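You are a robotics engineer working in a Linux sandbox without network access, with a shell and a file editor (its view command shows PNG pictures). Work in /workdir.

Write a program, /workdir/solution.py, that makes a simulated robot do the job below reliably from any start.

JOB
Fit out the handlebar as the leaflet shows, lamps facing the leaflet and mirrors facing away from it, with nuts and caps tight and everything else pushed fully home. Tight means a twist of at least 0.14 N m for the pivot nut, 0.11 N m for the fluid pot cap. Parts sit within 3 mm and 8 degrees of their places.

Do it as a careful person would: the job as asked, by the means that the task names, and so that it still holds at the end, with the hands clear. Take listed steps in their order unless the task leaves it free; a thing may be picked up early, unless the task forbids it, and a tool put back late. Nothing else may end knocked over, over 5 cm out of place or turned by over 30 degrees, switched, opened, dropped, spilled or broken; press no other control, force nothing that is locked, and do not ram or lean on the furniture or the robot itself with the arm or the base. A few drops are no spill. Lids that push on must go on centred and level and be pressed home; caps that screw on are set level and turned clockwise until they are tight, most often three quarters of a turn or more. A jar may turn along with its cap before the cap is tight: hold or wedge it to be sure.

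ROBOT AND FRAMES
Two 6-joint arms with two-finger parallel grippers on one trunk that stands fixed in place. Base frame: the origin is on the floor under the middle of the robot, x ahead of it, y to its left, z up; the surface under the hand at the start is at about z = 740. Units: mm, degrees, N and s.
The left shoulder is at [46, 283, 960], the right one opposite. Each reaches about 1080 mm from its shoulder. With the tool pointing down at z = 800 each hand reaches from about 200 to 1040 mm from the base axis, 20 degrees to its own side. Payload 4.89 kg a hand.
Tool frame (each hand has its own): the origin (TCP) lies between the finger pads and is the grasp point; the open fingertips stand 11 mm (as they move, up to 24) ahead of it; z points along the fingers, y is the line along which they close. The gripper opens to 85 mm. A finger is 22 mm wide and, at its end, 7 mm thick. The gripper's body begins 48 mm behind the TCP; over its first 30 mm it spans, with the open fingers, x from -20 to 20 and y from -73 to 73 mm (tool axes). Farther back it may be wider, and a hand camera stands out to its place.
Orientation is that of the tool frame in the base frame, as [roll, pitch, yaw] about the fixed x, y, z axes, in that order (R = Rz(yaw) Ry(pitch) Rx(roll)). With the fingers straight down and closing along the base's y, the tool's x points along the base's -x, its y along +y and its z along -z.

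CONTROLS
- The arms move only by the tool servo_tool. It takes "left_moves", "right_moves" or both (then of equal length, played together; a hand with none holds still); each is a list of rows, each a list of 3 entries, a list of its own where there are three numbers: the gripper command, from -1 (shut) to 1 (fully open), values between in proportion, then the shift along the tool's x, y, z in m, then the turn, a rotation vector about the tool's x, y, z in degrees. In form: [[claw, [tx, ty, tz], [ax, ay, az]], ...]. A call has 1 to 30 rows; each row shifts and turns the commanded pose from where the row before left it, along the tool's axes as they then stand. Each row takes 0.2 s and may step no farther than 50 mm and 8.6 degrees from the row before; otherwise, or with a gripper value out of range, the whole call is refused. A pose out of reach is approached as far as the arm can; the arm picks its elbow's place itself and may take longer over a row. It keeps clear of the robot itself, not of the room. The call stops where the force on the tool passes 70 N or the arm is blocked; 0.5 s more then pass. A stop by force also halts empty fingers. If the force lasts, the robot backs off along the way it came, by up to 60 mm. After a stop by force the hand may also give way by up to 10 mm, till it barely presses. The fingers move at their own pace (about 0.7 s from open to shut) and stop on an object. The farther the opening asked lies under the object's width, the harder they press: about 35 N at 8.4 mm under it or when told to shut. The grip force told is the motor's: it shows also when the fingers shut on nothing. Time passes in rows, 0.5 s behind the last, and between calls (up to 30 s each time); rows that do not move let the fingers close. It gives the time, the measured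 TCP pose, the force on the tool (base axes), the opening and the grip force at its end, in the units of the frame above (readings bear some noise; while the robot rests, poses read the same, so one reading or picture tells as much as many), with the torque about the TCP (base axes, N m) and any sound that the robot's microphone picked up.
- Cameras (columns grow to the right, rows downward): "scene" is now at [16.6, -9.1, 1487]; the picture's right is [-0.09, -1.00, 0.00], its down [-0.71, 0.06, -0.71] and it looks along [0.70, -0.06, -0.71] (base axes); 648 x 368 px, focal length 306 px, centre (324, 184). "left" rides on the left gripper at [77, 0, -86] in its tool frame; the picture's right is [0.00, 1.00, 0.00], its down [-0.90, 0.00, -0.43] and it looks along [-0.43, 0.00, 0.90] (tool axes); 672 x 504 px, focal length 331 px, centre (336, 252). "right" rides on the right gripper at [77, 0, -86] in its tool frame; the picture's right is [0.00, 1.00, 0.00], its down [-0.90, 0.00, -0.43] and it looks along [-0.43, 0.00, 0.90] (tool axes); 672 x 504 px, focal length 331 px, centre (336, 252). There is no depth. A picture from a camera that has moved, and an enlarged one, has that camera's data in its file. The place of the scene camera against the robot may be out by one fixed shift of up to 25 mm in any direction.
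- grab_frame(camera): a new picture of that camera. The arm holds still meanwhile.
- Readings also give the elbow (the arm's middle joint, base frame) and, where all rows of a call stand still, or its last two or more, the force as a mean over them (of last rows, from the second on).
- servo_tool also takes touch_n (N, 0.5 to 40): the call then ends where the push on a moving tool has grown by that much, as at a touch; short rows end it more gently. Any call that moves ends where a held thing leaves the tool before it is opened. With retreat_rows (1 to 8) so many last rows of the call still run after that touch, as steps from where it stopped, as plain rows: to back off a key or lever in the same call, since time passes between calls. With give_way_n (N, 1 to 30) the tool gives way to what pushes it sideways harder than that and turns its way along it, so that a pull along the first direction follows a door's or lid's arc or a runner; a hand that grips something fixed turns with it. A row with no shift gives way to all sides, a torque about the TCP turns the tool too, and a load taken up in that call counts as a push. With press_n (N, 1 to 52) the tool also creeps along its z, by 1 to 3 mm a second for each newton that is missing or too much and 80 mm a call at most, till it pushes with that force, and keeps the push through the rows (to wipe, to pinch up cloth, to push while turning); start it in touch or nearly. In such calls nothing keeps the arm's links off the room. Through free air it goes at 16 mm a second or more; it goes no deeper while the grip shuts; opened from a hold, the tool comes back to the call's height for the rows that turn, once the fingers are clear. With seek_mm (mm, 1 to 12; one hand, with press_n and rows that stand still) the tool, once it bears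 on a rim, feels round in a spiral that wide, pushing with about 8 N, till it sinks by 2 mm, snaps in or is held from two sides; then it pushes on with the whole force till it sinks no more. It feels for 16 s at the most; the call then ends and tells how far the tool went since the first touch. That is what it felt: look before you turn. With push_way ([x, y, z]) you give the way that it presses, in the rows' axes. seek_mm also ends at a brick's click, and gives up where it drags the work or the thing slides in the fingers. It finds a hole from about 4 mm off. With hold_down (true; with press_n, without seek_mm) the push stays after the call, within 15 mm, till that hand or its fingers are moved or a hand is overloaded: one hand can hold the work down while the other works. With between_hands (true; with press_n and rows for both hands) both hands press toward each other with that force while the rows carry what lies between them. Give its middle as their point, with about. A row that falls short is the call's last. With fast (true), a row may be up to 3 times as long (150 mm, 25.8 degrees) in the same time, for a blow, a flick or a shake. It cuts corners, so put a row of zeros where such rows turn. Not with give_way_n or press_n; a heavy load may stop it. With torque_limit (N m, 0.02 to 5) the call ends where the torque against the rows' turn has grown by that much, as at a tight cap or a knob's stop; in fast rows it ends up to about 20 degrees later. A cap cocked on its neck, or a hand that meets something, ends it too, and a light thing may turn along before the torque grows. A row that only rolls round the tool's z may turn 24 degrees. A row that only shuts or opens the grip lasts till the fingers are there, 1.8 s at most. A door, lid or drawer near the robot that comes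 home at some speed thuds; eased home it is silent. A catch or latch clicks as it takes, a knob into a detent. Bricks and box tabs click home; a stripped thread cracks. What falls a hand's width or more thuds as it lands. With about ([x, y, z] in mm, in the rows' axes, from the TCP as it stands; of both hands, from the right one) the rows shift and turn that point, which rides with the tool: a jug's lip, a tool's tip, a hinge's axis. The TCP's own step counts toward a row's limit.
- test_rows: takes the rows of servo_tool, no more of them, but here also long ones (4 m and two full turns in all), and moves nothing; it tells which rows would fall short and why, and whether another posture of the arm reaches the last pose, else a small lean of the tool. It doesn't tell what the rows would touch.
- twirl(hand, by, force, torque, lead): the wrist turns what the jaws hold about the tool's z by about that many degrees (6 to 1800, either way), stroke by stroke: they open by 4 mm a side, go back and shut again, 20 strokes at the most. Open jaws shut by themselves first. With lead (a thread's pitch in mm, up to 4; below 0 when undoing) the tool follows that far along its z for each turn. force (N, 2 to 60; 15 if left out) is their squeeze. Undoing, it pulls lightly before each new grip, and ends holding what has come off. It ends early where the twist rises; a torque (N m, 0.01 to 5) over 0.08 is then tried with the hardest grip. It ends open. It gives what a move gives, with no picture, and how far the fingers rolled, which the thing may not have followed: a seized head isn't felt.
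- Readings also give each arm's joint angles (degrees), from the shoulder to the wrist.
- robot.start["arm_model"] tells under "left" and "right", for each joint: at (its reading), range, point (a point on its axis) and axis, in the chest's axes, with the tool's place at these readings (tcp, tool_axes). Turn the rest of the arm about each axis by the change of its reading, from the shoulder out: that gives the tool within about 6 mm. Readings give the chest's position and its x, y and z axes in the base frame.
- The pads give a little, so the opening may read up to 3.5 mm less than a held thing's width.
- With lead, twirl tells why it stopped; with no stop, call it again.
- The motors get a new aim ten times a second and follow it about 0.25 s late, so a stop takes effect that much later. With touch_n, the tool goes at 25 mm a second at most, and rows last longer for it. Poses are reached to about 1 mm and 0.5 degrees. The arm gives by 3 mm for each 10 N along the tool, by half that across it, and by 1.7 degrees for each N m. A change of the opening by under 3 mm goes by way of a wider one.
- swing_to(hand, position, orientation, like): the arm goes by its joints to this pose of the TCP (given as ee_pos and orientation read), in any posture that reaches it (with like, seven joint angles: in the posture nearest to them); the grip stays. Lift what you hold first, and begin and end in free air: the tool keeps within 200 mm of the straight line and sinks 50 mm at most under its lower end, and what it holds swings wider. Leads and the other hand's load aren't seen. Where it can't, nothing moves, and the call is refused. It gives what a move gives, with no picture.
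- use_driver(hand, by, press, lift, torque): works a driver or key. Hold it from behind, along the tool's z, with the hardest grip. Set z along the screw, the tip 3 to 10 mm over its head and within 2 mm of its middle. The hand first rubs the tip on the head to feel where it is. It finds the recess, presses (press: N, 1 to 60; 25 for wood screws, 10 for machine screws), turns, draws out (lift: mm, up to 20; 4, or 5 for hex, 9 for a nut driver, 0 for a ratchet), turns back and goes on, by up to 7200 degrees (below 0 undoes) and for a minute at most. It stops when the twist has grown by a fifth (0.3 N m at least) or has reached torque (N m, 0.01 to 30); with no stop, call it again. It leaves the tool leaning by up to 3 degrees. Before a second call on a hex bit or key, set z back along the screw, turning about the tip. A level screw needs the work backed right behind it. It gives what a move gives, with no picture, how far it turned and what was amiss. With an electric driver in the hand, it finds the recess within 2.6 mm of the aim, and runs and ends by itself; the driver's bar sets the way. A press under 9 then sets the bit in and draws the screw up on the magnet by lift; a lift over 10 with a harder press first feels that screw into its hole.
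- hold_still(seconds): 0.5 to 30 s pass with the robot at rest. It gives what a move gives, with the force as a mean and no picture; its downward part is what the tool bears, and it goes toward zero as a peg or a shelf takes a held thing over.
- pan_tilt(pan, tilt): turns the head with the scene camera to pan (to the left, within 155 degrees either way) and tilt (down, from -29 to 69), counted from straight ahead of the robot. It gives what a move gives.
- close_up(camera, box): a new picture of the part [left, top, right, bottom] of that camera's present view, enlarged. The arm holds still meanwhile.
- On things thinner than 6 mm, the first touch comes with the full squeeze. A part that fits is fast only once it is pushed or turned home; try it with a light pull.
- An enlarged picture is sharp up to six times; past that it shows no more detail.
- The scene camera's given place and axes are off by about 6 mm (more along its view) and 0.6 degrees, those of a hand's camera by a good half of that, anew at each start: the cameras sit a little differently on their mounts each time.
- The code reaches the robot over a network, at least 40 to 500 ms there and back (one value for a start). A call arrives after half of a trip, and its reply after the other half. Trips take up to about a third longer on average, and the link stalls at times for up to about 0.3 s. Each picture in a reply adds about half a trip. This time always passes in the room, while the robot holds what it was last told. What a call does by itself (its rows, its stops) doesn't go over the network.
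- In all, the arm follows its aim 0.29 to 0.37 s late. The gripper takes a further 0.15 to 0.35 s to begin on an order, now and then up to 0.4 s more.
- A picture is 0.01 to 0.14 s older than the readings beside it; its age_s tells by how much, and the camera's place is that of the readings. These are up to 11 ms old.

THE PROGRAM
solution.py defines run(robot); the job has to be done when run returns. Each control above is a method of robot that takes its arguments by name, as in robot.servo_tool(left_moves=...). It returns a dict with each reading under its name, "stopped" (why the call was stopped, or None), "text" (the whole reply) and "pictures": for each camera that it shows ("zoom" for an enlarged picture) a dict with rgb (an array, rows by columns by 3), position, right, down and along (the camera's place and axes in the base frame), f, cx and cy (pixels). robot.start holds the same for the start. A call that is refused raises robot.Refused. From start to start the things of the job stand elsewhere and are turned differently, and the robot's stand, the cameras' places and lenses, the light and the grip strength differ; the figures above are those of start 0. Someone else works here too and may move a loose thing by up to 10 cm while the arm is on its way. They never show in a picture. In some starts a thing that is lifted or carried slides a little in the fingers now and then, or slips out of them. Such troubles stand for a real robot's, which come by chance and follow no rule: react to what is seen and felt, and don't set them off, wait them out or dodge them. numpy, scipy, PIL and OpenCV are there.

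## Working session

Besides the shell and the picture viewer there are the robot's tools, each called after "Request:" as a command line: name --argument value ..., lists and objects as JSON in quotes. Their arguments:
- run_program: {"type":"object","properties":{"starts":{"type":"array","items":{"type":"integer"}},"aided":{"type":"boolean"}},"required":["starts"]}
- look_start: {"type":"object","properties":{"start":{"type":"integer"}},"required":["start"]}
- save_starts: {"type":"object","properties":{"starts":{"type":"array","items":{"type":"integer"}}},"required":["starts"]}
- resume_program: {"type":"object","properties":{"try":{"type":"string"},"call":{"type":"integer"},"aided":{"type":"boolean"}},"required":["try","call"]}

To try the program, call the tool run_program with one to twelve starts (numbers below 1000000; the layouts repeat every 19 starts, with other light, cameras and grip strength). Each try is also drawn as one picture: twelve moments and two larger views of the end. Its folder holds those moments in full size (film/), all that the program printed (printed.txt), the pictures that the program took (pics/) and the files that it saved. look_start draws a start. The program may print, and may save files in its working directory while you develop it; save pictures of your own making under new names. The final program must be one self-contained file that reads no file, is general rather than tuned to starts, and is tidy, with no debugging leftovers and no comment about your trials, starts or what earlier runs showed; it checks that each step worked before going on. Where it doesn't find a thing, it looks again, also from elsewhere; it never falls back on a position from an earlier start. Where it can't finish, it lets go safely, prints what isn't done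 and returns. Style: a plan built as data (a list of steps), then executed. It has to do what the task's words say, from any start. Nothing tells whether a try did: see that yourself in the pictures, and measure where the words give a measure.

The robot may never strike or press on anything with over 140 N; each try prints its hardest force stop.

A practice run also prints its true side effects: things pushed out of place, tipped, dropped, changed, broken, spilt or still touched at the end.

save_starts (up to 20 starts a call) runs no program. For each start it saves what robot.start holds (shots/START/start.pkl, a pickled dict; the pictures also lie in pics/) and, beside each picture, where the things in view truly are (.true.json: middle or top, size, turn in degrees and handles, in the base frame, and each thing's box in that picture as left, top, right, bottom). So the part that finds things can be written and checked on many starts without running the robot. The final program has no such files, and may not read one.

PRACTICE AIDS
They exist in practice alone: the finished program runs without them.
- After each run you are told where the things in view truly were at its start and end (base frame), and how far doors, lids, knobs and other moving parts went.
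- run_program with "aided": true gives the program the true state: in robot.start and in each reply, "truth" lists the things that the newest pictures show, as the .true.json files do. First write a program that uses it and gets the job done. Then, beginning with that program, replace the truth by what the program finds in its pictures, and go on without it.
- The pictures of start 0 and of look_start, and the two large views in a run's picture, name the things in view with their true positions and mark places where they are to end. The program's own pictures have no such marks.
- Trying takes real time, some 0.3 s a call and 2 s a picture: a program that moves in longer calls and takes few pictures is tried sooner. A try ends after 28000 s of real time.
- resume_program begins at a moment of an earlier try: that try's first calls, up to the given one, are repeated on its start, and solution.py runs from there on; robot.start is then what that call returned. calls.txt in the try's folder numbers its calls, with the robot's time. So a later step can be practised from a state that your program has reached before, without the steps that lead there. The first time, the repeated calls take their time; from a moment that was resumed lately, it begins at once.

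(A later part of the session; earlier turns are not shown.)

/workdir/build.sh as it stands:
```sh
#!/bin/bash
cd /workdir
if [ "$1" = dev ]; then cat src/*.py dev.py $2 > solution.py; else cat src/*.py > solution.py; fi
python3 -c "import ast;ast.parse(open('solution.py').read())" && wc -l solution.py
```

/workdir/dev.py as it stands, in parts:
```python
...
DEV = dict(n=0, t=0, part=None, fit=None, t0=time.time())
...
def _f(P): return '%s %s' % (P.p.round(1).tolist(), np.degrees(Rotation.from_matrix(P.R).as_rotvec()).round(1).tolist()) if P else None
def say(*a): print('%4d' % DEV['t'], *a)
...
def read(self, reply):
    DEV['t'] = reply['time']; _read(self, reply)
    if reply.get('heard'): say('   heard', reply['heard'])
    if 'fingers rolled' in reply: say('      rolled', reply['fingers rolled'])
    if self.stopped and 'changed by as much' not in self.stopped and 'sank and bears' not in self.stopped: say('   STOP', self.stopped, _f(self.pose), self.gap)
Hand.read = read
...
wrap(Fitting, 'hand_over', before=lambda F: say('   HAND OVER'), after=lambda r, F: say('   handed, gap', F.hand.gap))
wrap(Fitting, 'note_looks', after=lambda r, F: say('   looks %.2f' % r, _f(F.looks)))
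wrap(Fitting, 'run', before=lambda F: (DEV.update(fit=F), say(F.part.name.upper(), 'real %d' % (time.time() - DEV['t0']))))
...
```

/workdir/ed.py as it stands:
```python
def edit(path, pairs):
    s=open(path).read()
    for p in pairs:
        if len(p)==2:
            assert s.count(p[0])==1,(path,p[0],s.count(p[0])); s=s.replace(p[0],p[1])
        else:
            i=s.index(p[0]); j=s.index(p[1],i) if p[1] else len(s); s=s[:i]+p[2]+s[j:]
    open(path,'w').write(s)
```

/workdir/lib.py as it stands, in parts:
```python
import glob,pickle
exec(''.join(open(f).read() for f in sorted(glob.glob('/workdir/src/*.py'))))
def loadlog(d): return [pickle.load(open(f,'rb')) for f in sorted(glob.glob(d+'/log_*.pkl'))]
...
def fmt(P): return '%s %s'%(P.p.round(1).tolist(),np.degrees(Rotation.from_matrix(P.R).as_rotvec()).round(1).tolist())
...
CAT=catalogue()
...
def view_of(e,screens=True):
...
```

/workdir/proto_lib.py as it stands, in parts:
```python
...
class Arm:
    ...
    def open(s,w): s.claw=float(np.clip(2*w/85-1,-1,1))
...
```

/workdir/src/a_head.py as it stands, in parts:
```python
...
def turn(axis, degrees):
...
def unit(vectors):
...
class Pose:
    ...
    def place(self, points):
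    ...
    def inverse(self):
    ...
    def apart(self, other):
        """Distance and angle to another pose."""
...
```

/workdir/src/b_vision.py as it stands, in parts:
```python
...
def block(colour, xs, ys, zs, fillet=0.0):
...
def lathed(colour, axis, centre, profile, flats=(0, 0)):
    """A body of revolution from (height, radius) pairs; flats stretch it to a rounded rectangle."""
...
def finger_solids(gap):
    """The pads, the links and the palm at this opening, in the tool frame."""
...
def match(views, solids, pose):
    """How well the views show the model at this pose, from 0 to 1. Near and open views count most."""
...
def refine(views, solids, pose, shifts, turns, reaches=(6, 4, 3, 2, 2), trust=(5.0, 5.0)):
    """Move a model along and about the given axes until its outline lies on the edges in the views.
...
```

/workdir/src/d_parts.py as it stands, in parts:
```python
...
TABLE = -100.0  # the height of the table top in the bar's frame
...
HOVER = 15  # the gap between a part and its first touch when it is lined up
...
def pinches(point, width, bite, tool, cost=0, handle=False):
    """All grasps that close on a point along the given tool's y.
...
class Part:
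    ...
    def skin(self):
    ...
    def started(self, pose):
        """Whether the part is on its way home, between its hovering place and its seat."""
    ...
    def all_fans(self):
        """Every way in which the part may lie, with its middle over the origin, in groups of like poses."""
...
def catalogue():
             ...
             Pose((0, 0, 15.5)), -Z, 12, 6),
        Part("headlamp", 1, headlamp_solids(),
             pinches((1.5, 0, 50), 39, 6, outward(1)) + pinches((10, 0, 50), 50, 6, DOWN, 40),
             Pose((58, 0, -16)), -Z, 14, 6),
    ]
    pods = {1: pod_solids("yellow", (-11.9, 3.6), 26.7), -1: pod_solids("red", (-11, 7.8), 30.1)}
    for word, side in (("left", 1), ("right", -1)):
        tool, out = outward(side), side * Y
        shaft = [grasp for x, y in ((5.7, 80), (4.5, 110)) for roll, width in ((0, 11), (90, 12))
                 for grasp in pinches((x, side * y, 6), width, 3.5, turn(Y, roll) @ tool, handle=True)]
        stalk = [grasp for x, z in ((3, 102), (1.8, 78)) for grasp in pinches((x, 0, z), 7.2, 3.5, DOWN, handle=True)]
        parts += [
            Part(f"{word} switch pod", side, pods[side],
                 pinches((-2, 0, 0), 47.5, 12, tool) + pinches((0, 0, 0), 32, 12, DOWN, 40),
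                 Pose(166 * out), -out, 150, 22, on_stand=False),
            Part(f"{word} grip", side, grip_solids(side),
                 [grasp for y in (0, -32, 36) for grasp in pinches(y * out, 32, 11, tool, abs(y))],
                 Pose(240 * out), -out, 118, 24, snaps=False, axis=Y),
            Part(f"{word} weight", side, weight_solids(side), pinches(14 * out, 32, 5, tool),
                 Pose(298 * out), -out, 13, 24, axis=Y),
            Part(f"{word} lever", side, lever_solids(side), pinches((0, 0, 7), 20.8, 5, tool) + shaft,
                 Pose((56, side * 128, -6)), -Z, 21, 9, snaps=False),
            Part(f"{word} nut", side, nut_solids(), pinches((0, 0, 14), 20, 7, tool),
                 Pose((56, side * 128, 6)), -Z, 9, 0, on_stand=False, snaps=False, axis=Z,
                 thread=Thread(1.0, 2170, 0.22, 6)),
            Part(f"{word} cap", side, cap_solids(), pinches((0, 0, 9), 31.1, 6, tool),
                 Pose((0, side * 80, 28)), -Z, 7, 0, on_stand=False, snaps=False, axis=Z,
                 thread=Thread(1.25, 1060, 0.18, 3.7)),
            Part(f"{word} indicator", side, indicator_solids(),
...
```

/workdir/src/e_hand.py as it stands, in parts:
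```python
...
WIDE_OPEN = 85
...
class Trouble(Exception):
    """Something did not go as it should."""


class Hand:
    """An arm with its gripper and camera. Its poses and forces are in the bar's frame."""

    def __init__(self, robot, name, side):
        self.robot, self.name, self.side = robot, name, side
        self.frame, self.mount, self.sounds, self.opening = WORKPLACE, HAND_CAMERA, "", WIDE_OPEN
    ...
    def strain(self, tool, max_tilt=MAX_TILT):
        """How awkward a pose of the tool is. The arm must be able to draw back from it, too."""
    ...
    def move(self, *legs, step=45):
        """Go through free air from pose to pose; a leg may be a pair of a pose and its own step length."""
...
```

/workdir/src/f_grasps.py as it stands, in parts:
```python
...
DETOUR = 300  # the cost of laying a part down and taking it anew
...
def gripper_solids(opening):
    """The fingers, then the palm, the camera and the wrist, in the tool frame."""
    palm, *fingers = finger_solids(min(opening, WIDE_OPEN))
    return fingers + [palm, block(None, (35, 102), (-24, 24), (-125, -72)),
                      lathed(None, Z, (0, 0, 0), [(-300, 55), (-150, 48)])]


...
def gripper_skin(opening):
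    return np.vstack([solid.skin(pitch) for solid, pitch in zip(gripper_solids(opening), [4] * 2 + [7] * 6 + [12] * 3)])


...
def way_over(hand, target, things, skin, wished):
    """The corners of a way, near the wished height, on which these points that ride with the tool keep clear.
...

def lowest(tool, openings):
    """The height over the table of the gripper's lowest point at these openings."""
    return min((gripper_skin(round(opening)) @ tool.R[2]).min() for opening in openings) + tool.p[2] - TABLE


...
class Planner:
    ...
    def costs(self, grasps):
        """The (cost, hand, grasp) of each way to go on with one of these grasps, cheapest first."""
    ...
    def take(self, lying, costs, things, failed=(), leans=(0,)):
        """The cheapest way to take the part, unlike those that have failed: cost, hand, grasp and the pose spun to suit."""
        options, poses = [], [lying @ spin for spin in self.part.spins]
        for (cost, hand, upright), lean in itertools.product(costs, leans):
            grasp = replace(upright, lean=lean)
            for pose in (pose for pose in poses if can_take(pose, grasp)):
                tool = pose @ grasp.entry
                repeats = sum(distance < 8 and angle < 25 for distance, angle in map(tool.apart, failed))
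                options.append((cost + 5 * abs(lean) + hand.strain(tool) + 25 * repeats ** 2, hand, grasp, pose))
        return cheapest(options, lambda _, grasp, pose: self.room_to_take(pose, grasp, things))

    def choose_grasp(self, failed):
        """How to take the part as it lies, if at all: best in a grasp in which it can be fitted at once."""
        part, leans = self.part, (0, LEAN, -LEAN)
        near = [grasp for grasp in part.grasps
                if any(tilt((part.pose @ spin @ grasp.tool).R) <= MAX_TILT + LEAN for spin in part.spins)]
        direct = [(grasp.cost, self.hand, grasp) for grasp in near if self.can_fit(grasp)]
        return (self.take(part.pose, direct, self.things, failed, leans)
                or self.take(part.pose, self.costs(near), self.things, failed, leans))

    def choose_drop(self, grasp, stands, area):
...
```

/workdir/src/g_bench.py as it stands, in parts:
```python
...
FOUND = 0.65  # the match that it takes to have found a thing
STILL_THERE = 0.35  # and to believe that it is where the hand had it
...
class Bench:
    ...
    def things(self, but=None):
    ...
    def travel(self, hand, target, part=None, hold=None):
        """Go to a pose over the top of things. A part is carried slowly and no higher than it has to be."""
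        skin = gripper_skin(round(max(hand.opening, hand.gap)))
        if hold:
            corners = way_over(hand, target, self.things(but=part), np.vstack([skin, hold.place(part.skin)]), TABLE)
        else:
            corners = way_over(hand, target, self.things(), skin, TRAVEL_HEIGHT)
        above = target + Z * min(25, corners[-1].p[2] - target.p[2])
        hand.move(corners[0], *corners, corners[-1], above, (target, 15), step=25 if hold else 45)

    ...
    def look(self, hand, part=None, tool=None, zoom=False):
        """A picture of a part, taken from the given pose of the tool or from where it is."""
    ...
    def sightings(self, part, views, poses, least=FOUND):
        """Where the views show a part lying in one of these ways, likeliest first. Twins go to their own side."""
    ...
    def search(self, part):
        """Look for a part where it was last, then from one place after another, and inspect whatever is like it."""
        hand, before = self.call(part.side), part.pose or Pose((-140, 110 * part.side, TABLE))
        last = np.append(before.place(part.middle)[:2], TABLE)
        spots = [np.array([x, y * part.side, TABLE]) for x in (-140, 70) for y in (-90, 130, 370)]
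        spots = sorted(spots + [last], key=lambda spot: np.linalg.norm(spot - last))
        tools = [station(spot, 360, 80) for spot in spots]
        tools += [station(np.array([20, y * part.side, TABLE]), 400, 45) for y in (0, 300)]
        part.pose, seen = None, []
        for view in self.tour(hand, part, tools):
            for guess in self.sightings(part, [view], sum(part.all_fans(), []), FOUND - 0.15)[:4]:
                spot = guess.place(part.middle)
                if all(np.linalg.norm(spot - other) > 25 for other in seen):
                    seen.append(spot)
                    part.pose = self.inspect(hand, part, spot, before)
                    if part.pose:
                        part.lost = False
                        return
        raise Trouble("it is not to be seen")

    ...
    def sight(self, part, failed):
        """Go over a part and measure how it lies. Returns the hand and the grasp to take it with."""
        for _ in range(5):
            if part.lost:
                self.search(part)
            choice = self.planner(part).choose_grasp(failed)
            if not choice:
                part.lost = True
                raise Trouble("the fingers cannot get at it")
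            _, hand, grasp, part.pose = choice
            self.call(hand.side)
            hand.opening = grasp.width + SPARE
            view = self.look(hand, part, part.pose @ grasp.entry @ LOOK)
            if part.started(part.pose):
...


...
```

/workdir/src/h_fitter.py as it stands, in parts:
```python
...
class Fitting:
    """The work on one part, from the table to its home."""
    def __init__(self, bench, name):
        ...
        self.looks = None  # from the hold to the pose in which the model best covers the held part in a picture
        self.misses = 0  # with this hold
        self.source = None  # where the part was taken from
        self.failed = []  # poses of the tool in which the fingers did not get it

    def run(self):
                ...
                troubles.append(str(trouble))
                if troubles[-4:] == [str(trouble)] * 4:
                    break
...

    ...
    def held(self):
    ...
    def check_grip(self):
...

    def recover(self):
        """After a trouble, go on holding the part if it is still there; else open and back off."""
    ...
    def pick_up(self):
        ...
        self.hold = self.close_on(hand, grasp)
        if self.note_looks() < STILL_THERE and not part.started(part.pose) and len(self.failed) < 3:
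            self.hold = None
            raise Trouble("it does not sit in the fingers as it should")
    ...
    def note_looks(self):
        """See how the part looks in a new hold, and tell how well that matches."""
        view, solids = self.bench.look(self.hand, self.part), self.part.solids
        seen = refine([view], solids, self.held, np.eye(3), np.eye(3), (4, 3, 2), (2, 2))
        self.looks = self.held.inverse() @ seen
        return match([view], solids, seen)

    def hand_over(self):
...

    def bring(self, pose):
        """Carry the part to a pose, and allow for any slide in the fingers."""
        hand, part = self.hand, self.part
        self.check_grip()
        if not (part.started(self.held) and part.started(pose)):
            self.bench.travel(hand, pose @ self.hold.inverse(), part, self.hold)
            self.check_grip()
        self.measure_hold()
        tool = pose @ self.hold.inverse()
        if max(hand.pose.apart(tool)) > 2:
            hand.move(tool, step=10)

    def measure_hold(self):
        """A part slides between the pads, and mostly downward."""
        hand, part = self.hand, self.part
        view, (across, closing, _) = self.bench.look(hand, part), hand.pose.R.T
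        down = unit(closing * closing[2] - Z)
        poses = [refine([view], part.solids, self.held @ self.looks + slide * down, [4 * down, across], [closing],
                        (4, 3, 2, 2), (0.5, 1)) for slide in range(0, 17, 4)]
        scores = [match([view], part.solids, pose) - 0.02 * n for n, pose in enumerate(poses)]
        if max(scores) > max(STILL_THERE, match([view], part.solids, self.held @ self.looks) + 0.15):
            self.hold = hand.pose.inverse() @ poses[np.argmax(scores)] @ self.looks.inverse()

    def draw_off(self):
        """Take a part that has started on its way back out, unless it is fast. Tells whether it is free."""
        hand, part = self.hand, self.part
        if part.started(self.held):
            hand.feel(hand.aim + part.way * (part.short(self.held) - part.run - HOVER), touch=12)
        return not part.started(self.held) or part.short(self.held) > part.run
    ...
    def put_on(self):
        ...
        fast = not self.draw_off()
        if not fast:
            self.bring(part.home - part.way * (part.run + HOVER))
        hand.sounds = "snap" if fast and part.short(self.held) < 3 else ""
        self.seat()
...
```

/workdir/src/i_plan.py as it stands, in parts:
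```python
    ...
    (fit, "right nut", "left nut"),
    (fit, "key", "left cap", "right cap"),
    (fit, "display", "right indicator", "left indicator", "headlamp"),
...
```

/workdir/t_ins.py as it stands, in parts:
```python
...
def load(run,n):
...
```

```bash
cd /workdir && cat > /tmp/e1.py <<'EOF'
import sys; sys.path.insert(0,'/workdir')
from ed import edit
edit('src/f_grasps.py',[
('''    """The fingers, then the palm, the camera and the wrist, in the tool frame."""
    palm, *fingers = finger_solids(min(opening, WIDE_OPEN))
    return fingers + [palm, block(None, (35, 102), (-24, 24), (-125, -72)),
                      lathed(None, Z, (0, 0, 0), [(-300, 55), (-150, 48)])]
''','''    """The fingers, then the palm, the box on its back, the camera and the wrist, in the tool frame."""
    palm, *fingers = finger_solids(min(opening, WIDE_OPEN))
    return fingers + [palm, block(None, (-52, -25), (-20, 20), (-114, -77)),
                      block(None, (35, 102), (-24, 24), (-125, -72)), lathed(None, Z, (0, 0, 0), [(-300, 55), (-150, 48)])]
'''),
('''    return np.vstack([solid.skin(pitch) for solid, pitch in zip(gripper_solids(opening), [4] * 2 + [7] * 6 + [12] * 3)])
''','''    pitches = [4] * 2 + [7] * 6 + [12, 7, 12, 12]
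    return np.vstack([solid.skin(pitch) for solid, pitch in zip(gripper_solids(opening), pitches)])
'''),
('''                repeats = sum(distance < 8 and angle < 25 for distance, angle in map(tool.apart, failed))
                options.append((cost + 5 * abs(lean) + hand.strain(tool) + 25 * repeats ** 2, hand, grasp, pose))
''','''                repeats = sum(distance < 8 and angle < 35 for distance, angle in map(tool.apart, failed))
                options.append((cost + 5 * abs(lean) + hand.strain(tool) + 25 * repeats ** 4, hand, grasp, pose))
'''),
('''        return (self.take(part.pose, direct, self.things, failed, leans)
                or self.take(part.pose, self.costs(near), self.things, failed, leans))
''','''        choice = self.take(part.pose, direct, self.things, failed, leans)
        if choice and choice[0] < 1.3 * DETOUR:
            return choice
        return self.take(part.pose, self.costs(near), self.things, failed, leans)
'''),
('''def lowest(tool, openings):''','''def sagged(part, hold, tool, angles):
    """The holds that come about if the part's weight swings it down about the pads by these angles."""
    pads = Pose((0, 0, 19))
    moment = np.cross(hold.place(part.middle) - pads.p, -tool.R[2]) @ Y
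    if abs(moment) < 45:
        return []
    return [pads @ Pose(R=turn(Y, angle * np.sign(moment))) @ pads.inverse() @ hold for angle in angles]


def lowest(tool, openings):'''),
])
edit('src/g_bench.py',[
('''        """Go to a pose over the top of things. A part is carried slowly and no higher than it has to be."""''',
 '''        """Go to a pose over the top of things. A part is carried slowly and low, but with room to sag."""'''),
('''            corners = way_over(hand, target, self.things(but=part), np.vstack([skin, hold.place(part.skin)]), TABLE)
''','''            loads = [each.place(part.skin) for each in [hold] + sagged(part, hold, target, (12, 24, 36))]
            corners = way_over(hand, target, self.things(but=part), np.vstack([skin, *loads]), TABLE)
'''),
('''            for guess in self.sightings(part, [view], sum(part.all_fans(), []), FOUND - 0.15)[:4]:''',
 '''            for guess in self.sightings(part, [view], sum(part.all_fans(), []), FOUND - 0.15)[:3]:'''),
('''        raise Trouble("it is not to be seen")''','''        raise Impasse("it is not to be seen")'''),
('''                raise Trouble("the fingers cannot get at it")''','''                raise Impasse("the fingers cannot get at it")'''),
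])
edit('src/e_hand.py',[
('''    """Something did not go as it should."""
''','''    """Something did not go as it should."""
    patience = 4  # how often in a row it may come up


class Impasse(Trouble):
    """A trouble that is not likely to go away."""
    patience = 2
'''),
])
edit('src/d_parts.py',[('pinches((0, 0, 7), 20.8, 5, tool) + shaft','pinches((0, 0, 7), 20.8, 6, tool) + shaft'),
('''for x, y in ((5.7, 80), (4.5, 110)) for roll''','''for x, y in ((5.7, 80), (4.5, 110), (7.2, 128)) for roll''')])
edit('src/h_fitter.py',[
('''        self.misses = 0  # with this hold
''','''        self.likeness = 0  # how well it did so when the hold was new
        self.misses = 0  # with this hold
'''),
('''                if troubles[-4:] == [str(trouble)] * 4:''','''                if troubles[-trouble.patience:] == [str(trouble)] * trouble.patience:'''),
('''        if self.note_looks() < STILL_THERE and not part.started(part.pose) and len(self.failed) < 3:''',
'''        self.note_looks()
        if self.likeness < STILL_THERE and not part.started(part.pose) and len(self.failed) < 3:'''),
('''        """See how the part looks in a new hold, and tell how well that matches."""''','''        """See how the part looks in a new hold."""'''),
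('''        self.looks = self.held.inverse() @ seen
        return match([view], solids, seen)
''','''        self.looks, self.likeness = self.held.inverse() @ seen, match([view], solids, seen)
'''),
('    def bring(self, pose):','    def draw_off(self):','''    def bring(self, pose):
        """Carry the part to a pose and allow for any slide in the fingers. Tells whether its hold is known."""
        hand, part = self.hand, self.part
        self.check_grip()
        if not (part.started(self.held) and part.started(pose)):
            self.bench.travel(hand, pose @ self.hold.inverse(), part, self.hold)
            self.check_grip()
        known = self.measure_hold()
        tool = pose @ self.hold.inverse()
        if max(hand.pose.apart(tool)) > 2:
            hand.move(tool, step=10)
        return known

    def measure_hold(self):
        """A part slides between the pads, mostly downward, and one that is held by its end sags."""
        hand, part = self.hand, self.part
        view, (across, closing, _) = self.bench.look(hand, part), hand.pose.R.T
        down = unit(closing * closing[2] - Z)
        guesses = [(self.held + slide * down, 0.005 * slide) for slide in range(0, 17, 4)]
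        guesses += [(hand.pose @ hold, 0.02) for hold in sagged(part, self.hold, hand.pose, range(4, 37, 4))]
        poses = [refine([view], part.solids, guess @ self.looks, [4 * down, across], [closing], (4, 3, 2, 2), (0.5, 1))
                 for guess, _ in guesses]
        scores = [match([view], part.solids, pose) - doubt for pose, (_, doubt) in zip(poses, guesses)]
        if max(scores) > max(STILL_THERE, match([view], part.solids, self.held @ self.looks) + 0.15):
            self.hold = hand.pose.inverse() @ poses[np.argmax(scores)] @ self.looks.inverse()
        return max(scores) > self.likeness / 2

'''),
('''        if not fast:
            self.bring(part.home - part.way * (part.run + HOVER))
''','''        if not fast and not self.bring(part.home - part.way * (part.run + HOVER)):
            self.misses += 1
            raise Trouble("it has shifted in the fingers")
'''),
])
edit('dev.py',[("say('   looks %.2f' % r, _f(F.looks))","say('   looks %.2f' % F.likeness, _f(F.looks))"),
("'changed by as much' not in self.stopped and","('changed by as much' not in self.stopped or not (DEV['fit'] and DEV['fit'].hold)) and")])
EOF
python3 /tmp/e1.py && cat > t_sag.py <<'EOF'
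from lib import *
import sys,types
def ld(run,n):
    e=pickle.load(open('runs/%s/log_%03d.pkl'%(run,n),'rb'))
    for k in ('tool','mount','frame','hold'): e[k]=Pose(*e[k]) if e[k] else None
    e['poses']={n:Pose(*p) if p else None for n,p in e['poses'].items()};return e
ims=[]
for d in sorted(glob.glob('runs/026_*')):
    run=d[5:]
    for f in sorted(glob.glob(d+'/log_*.pkl'))[:70]:
        n=int(f[-7:-4]);e=ld(run,n)
        if e['tag']=='measure_hold' and 'lever' in e['part'] and ld(run,n-1)['tag']=='note_looks':
            e0=ld(run,n-1);F=Fitting.__new__(Fitting);F.part=CAT[e['part']];F.hold=e['hold']
            F.hand=types.SimpleNamespace(pose=e0['tool']);F.bench=types.SimpleNamespace(look=lambda *a:view_of(e0));F.note_looks()
            F.hand.pose=e['tool'];v=view_of(e);F.bench.look=lambda *a:v;h0=F.hold;k=F.measure_hold()
            t=min([t for t in e['truth'] if 'lever' in t['name']],key=lambda t:np.linalg.norm(t['centre']-e['frame'].place(F.held.p)))
            print(run,n,e['part'],'known',k,'%.2f -> %.2f'%(F.likeness,match([v],F.part.solids,F.held@F.looks)),fmt(h0.inverse()@F.hold),'true tilt',t['tilt'],'yaw',t['yaw'])
EOF
timeout 300 python3 t_sag.py
```

```text
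026_start100 42 left lever known True 0.73 -> 0.60 [0.0, 0.0, 0.0] [0.0, 0.0, 0.0] true tilt 180 yaw 91.0
026_start100 46 right lever known True 0.67 -> 0.66 [0.0, 0.0, 0.0] [0.0, 0.0, 0.0] true tilt 7 yaw -91.0
026_start105 53 left lever known True 0.91 -> 0.75 [0.0, 0.0, 0.0] [0.0, 0.0, 0.0] true tilt 180 yaw 90.0
026_start105 64 right lever known True 0.85 -> 0.87 [0.0, 0.0, 0.0] [0.0, 0.0, 0.0] true tilt 45 yaw -1.0
026_start105 67 right lever known True 0.88 -> 0.91 [0.0, 0.0, 0.0] [0.0, 0.0, 0.0] true tilt 0 yaw -91.0
026_start106 42 left lever known True 0.90 -> 0.79 [0.0, 0.0, 0.0] [0.0, 0.0, 0.0] true tilt 180 yaw 91.0
026_start106 46 right lever known True 0.92 -> 0.80 [0.0, 0.0, 0.0] [0.0, 0.0, 0.0] true tilt 0 yaw -91.0
026_start107 43 left lever known False 0.88 -> 0.12 [0.0, 0.0, 0.0] [0.0, 0.0, 0.0] true tilt 174 yaw 129.0
026_start107 46 left lever known True 0.08 -> 0.08 [0.0, 0.0, 0.0] [0.0, 0.0, 0.0] true tilt 175 yaw 123.0
026_start107 50 left lever known True 0.07 -> 0.05 [0.0, 0.0, 0.0] [0.0, 0.0, 0.0] true tilt 178 yaw 120.0
026_start108 51 left lever known True 0.92 -> 0.88 [-0.0, -1.9, -0.0] [-16.5, -0.0, 0.0] true tilt 164 yaw 90.0
026_start108 55 right lever known False 0.57 -> 0.10 [0.0, 0.0, 0.0] [0.0, 0.0, 0.0] true tilt 5 yaw -130.0
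026_start109 42 left lever known True 0.90 -> 0.77 [0.0, 0.0, 0.0] [0.0, 0.0, 0.0] true tilt 180 yaw 91.0
026_start109 46 right lever known True 0.86 -> 0.73 [0.0, 0.0, 0.0] [0.0, 0.0, 0.0] true tilt 0 yaw -92.0
026_start110 42 left lever known True 0.83 -> 0.78 [0.0, 0.0, 0.0] [0.0, 0.0, 0.0] true tilt 180 yaw 92.0
026_start110 46 right lever known True 0.89 -> 0.76 [0.0, 0.0, 0.0] [0.0, 0.0, 0.0] true tilt 0 yaw -91.0
026_start111 42 left lever known True 0.89 -> 0.84 [0.0, 0.0, 0.0] [0.0, 0.0, 0.0] true tilt 180 yaw 91.0
026_start111 46 right lever known True 0.91 -> 0.78 [0.0, 0.0, 0.0] [0.0, 0.0, 0.0] true tilt 0 yaw -91.0
```

```bash
cd /workdir && cat > /tmp/e2.py <<'EOF'
import sys; sys.path.insert(0,'/workdir')
from ed import edit
edit('src/h_fitter.py',[
('''        self.source = None  # where''','''        self.doubts = 0  # how often a picture has spoken against a hold
        self.source = None  # where'''),
('''    def recover(self):''','''    def doubt(self):
        """Whether to heed a picture that speaks against the hold. Some holds hide the part, so there is a limit."""
        self.doubts += 1
        return self.doubts <= 2

    def recover(self):'''),
('''not part.started(part.pose) and len(self.failed) < 3:''','''not part.started(part.pose) and self.doubt():'''),
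('''        return max(scores) > self.likeness / 2''','''        return max(scores) > max(self.likeness, STILL_THERE) / 2'''),
('''(part.run + HOVER)):
            self.misses += 1''','''(part.run + HOVER)) and self.doubt():
            self.misses += 1'''),
])
EOF
python3 /tmp/e2.py; cat t_plan.py; (timeout 560 python3 t_plan.py 0 1 2 3 4 5 6 7 8 9 > /tmp/p1.txt 2>&1 &) ; timeout 560 python3 t_plan.py 10 11 12 13 14 15 16 17 18 > /tmp/p2.txt 2>&1; sleep 15; cat /tmp/p1.txt /tmp/p2.txt | cut -c1-400
```

```text
from plib import *
import sys
for st in map(int,sys.argv[1:]):
    b=mkbench(st);print('start',st)
    for n in ORDER:
        p=b.parts[n];log=[];t=time.time()
        if not p.pose: print(n,'unknown');continue
        try: ok=simulate(b,p,log)
        except Trouble as e: ok=False;log.append(str(e));p.pose=p.home
        if st==0 or not ok or len(log)>2 or ' c0 l0' not in log[0]: print('  ',n,log,'%.1fs'%(time.time()-t))
start 0
   right switch pod ['r c0 l0 t0 w-86', 'fit'] 2.0s
   left switch pod ['l c0 l0 t0 w77', 'fit'] 1.8s
   left grip ['l c0 l0 t0 w89', 'fit'] 4.0s
   right grip ['r c0 l0 t0 w-89', 'fit'] 4.2s
   right weight ['r c0 l0 t0 w-89', 'fit'] 1.5s
   left weight ['l c0 l0 t0 w89', 'fit'] 1.5s
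   left lever ['l c0 l0 t0 w89', 'fit'] 1.2s
   right lever ['r c0 l0 t0 w-89', 'fit'] 1.4s
   right nut ['r c0 l0 t0 w-89', 'fit'] 0.3s
   left nut ['l c0 l0 t0 w89', 'fit'] 0.4s
   key ['l c0 l0 t0 w89', 'fit'] 1.6s
   left cap ['l c0 l0 t0 w89', 'fit'] 0.2s
   right cap ['r c80 l0 t0 w0', 'lay [-115.0, -43.0]', 'r c0 l0 t0 w-89', 'fit'] 8.0s
   display ['r c0 l0 t0 w-89', 'fit'] 1.3s
   right indicator ['r c0 l0 t0 w-89', 'fit'] 1.2s
   left indicator ['l c0 l0 t0 w89', 'fit'] 1.1s
   headlamp ['l c0 l0 t0 w89', 'fit'] 1.0s
   left mirror ['l c0 l0 t39 w0', 'fit'] 1.2s
   right mirror ['r c0 l0 t39 w0', 'fit'] 1.4s
start 1
start 2
start 3
start 4
start 5
start 6
start 7
   left cap ['l c47 l0 t15 w59', 'lay [-113.0, 57.0]', 'l c0 l0 t0 w89', 'fit'] 7.9s
start 8
start 9
start 10
   left cap ['l c80 l0 t0 w14', 'lay [-102.0, 57.0]', 'l c0 l0 t0 w89', 'fit'] 7.8s
start 11
start 12
   left nut ['l c30 l0 t29 w-15', 'lay [-93.0, 57.0]', 'l c0 l0 t0 w89', 'fit'] 14.9s
start 13
   right cap ['r c47 l0 t15 w-59', 'lay [-120.0, -43.0]', 'r c0 l0 t0 w-90', 'fit'] 8.2s
start 14
start 15
start 16
   right cap ['r c80 l0 t0 w0', 'lay [-112.0, -43.0]', 'r c0 l0 t0 w-89', 'fit'] 7.9s
start 17
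start 18
```

```bash
cd /workdir && cat t_grasp0.py | head -30; ls pics | head -80 | tr '\n' ' '
```

```text
from lib import *
import time,json,glob,sys
def truth_parts(st):
    parts=catalogue();T=[]
    for f in glob.glob(f'shots/{st}/pics/*.true.json'):
        for t in json.load(open(f))['things']:
            if not any(t['name']==u['name'] and t['centre']==u['centre'] for u in T): T.append(t)
    B=np.array([740,-40,840.])
    fixed={'key':(580,-40),'display':(658,-378),'headlamp':(658,298),'left indicator':(658,388),'right indicator':(658,-468),'left mirror':(844.6,340),'right mirror':(844.6,-420),
      'left grip':(579,258),'right grip':(579,-338),'left weight':(580,370.5),'right weight':(580,-450.6),'left lever':(656,76),'right lever':(651.7,-155.5)}
    for n,(x,y) in fixed.items(): parts[n].pose=Pose(np.array([x,y,740+parts[n].height])-B)
    for key,nm in (('nut','pivot nut'),('cap','fluid pot cap')):
        c=sorted([t['centre'] for t in T if t['name']==nm],key=lambda c:c[1])
        for w,cc in zip(('right','left'),c): parts[f'{w} {key}'].pose=Pose(np.array([cc[0],cc[1],740])-B)
    for w,nm,off in (('left','yellow-button switch pod',180),('right','red-button switch pod',0)):
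        for t in T:
            if t['name']==nm: parts[w+' switch pod'].pose=Pose(np.array([t['centre'][0]+2,t['centre'][1],762])-B,turn(Z,t['yaw']+off))
    return parts
ORDER=['right switch pod','left switch pod','left grip','right grip','right weight','left weight','left lever','right lever','right nut','left nut','key','left cap','right cap','display','right indicator','left indicator','headlamp','left mirror','right mirror']
hold.png home.png leaf.png t.png v.png 
```

View /workdir/pics/leaf.png

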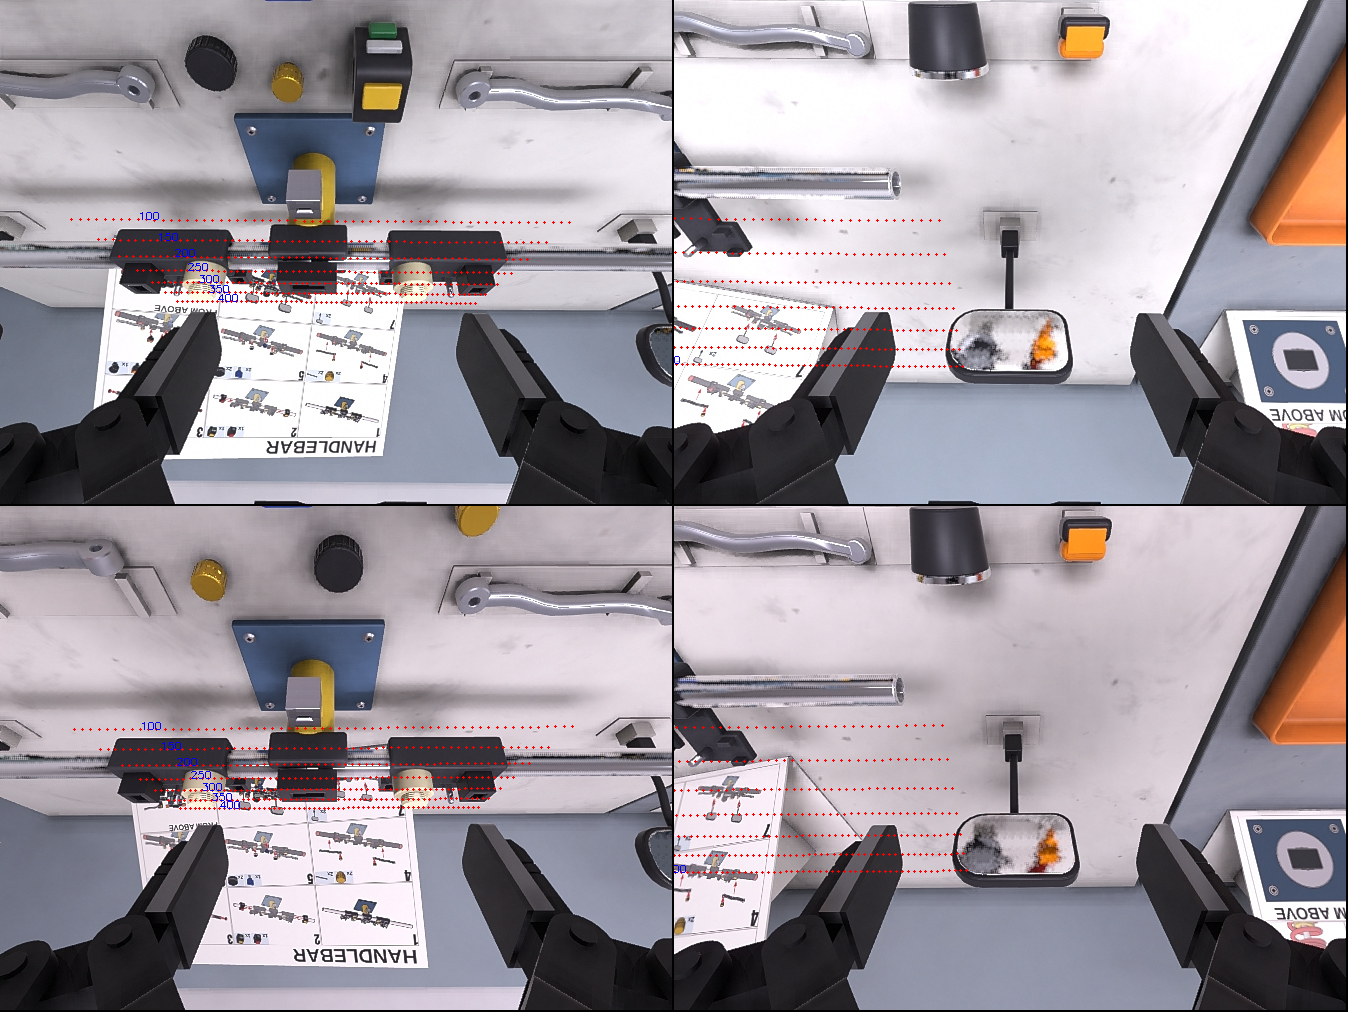

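```bash
cd /workdir && sed -i "s/'key','left cap','right cap'/'left cap','right cap','key'/" t_grasp0.py && (timeout 560 python3 t_plan.py 0 1 2 3 4 5 6 7 8 > /tmp/p1.txt 2>&1 &) ; timeout 560 python3 t_plan.py 9 10 11 12 13 14 15 16 17 18 > /tmp/p2.txt 2>&1; sleep 5; cat /tmp/p1.txt /tmp/p2.txt | cut -c1-400 | tail -n +11
```

```text
   left nut ['l c0 l0 t0 w89', 'fit'] 0.4s
   left cap ['l c0 l0 t0 w89', 'fit'] 0.3s
   right cap ['r c0 l0 t0 w-14', 'fit'] 0.4s
   key ['l c0 l0 t0 w89', 'fit'] 1.5s
   display ['r c0 l0 t0 w-89', 'fit'] 1.5s
   right indicator ['r c0 l0 t0 w-89', 'fit'] 1.2s
   left indicator ['l c0 l0 t0 w89', 'fit'] 1.1s
   headlamp ['l c0 l0 t0 w89', 'fit'] 1.0s
   left mirror ['l c0 l0 t39 w0', 'fit'] 1.3s
   right mirror ['r c0 l0 t39 w0', 'fit'] 1.4s
start 1
start 2
start 3
start 4
start 5
start 6
start 7
start 8
start 9
start 10
start 11
start 12
   left nut ['l c30 l0 t29 w-15', 'lay [-93.0, 57.0]', 'l c0 l0 t0 w89', 'fit'] 15.7s
start 13
start 14
start 15
start 16
start 17
start 18
```

```bash
cd /workdir && sed -i 's/(fit, "key", "left cap", "right cap")/(fit, "left cap", "right cap", "key")/' src/i_plan.py && rm -f /tmp/bad_*; (timeout 420 python3 t_rand.py move 71 150 > /tmp/p1.txt 2>&1 &) ; timeout 420 python3 t_rand.py drop 72 60 > /tmp/p2.txt 2>&1; sleep 3; cat /tmp/p1.txt /tmp/p2.txt | cut -c1-260
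```

```text
OK  40 st12 left nut mid [-8.0, 168.0] down [-0.0, -0.0, -1.0] ['l c77 l0 t45 w18', 'lay [-153.0, 177.0]', 'l c0 l0 t0 w90', 'fit'] 30s
OK  147 st18 right nut mid [-9.0, -98.0] down [-0.0, -0.0, -1.0] ['r c110 l0 t29 w3', 'lay [-122.0, -63.0]', 'r c0 l0 t0 w-89', 'fit'] 19s
150 of 150
OK  1 st4 left cap mid [-179.0, 61.0] down [0.0, -0.0, 1.0] ['l c200 l0 t60 w-69', 'lay [-199.0, 137.0]', 'l c62 l0 t59 w105', 'lay [-199.0, 97.0]', 'l c0 l0 t0 w89', 'fit'] 11s
OK  5 st5 left nut mid [-140.0, 68.0] down [0.0, -0.0, 1.0] ['l c200 l0 t60 w-79', 'lay [-197.0, 117.0]', 'l c110 l0 t60 w105', 'lay [-197.0, 117.0]', 'l c0 l0 t0 w89', 'fit'] 11s
BAD 8 st12 right lever mid [-48.0, -147.0] down [0.0, -0.0, 1.0] ['r c212 l0 t0 w-3', 'there is no room to lay it down'] 20s
OK  9 st10 left indicator mid [-64.0, 434.0] down [0.0, -0.0, 1.0] ['l c180 l0 t0 w20', 'lay [-22.0, 417.0]', 'l c212 l0 t29 w120', 'lay [-202.0, 97.0]', 'l c62 l0 t60 w-62', 'fit'] 16s
OK  20 st17 left cap mid [-84.0, 28.0] down [0.7, 0.7, -0.0] ['l c170 l0 t0 w24', 'lay [-176.0, 97.0]', 'l c62 l0 t59 w135', 'lay [-196.0, 77.0]', 'l c0 l0 t0 w89', 'fit'] 13s
BAD 29 st17 left indicator mid [-61.0, 387.0] down [1.0, -0.0, -0.0] ['no grasp'] 1s
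OK  31 st13 left indicator mid [-68.0, 481.0] down [-1.0, -0.0, -0.0] ['l c130 l0 t0 w17', 'lay [-20.0, 397.0]', 'l c270 l0 t60 w-59', 'lay [20.0, 417.0]', 'l c212 l0 t29 w90', 'lay [-200.0, 97.0]', 'l c62 l0 t60 w-62', 'fit'] 19s
OK  43 st3 left lever mid [-73.0, 176.0] down [1.0, -0.1, -0.0] ['l c165 l0 t18 w-32', 'lay [-171.0, -123.0]', 'r c210 l0 t3 w-116', 'meet c0 t45/45 w0/0', 'fit'] 19s
OK  47 st17 right nut mid [-204.0, -110.0] down [-0.7, 0.7, 0.0] ['r c90 l0 t0 w-2', 'lay [-196.0, -123.0]', 'r c110 l0 t60 w-104', 'lay [-196.0, -103.0]', 'r c0 l0 t0 w-90', 'fit'] 12s
OK  59 st12 right indicator mid [-68.0, -444.0] down [-1.0, -0.0, -0.0] ['r c130 l0 t0 w-16', 'lay [-13.0, -403.0]', 'r c270 l0 t60 w59', 'lay [27.0, -423.0]', 'r c212 l0 t29 w-90', 'lay [-193.0, -103.0]', 'r c62 l0 t60 w-117', 'fit'] 21s
58 of 60
```

```bash
cd /workdir && ./build.sh dev && cp -r src old/src_028
```

```text
1701 solution.py
```

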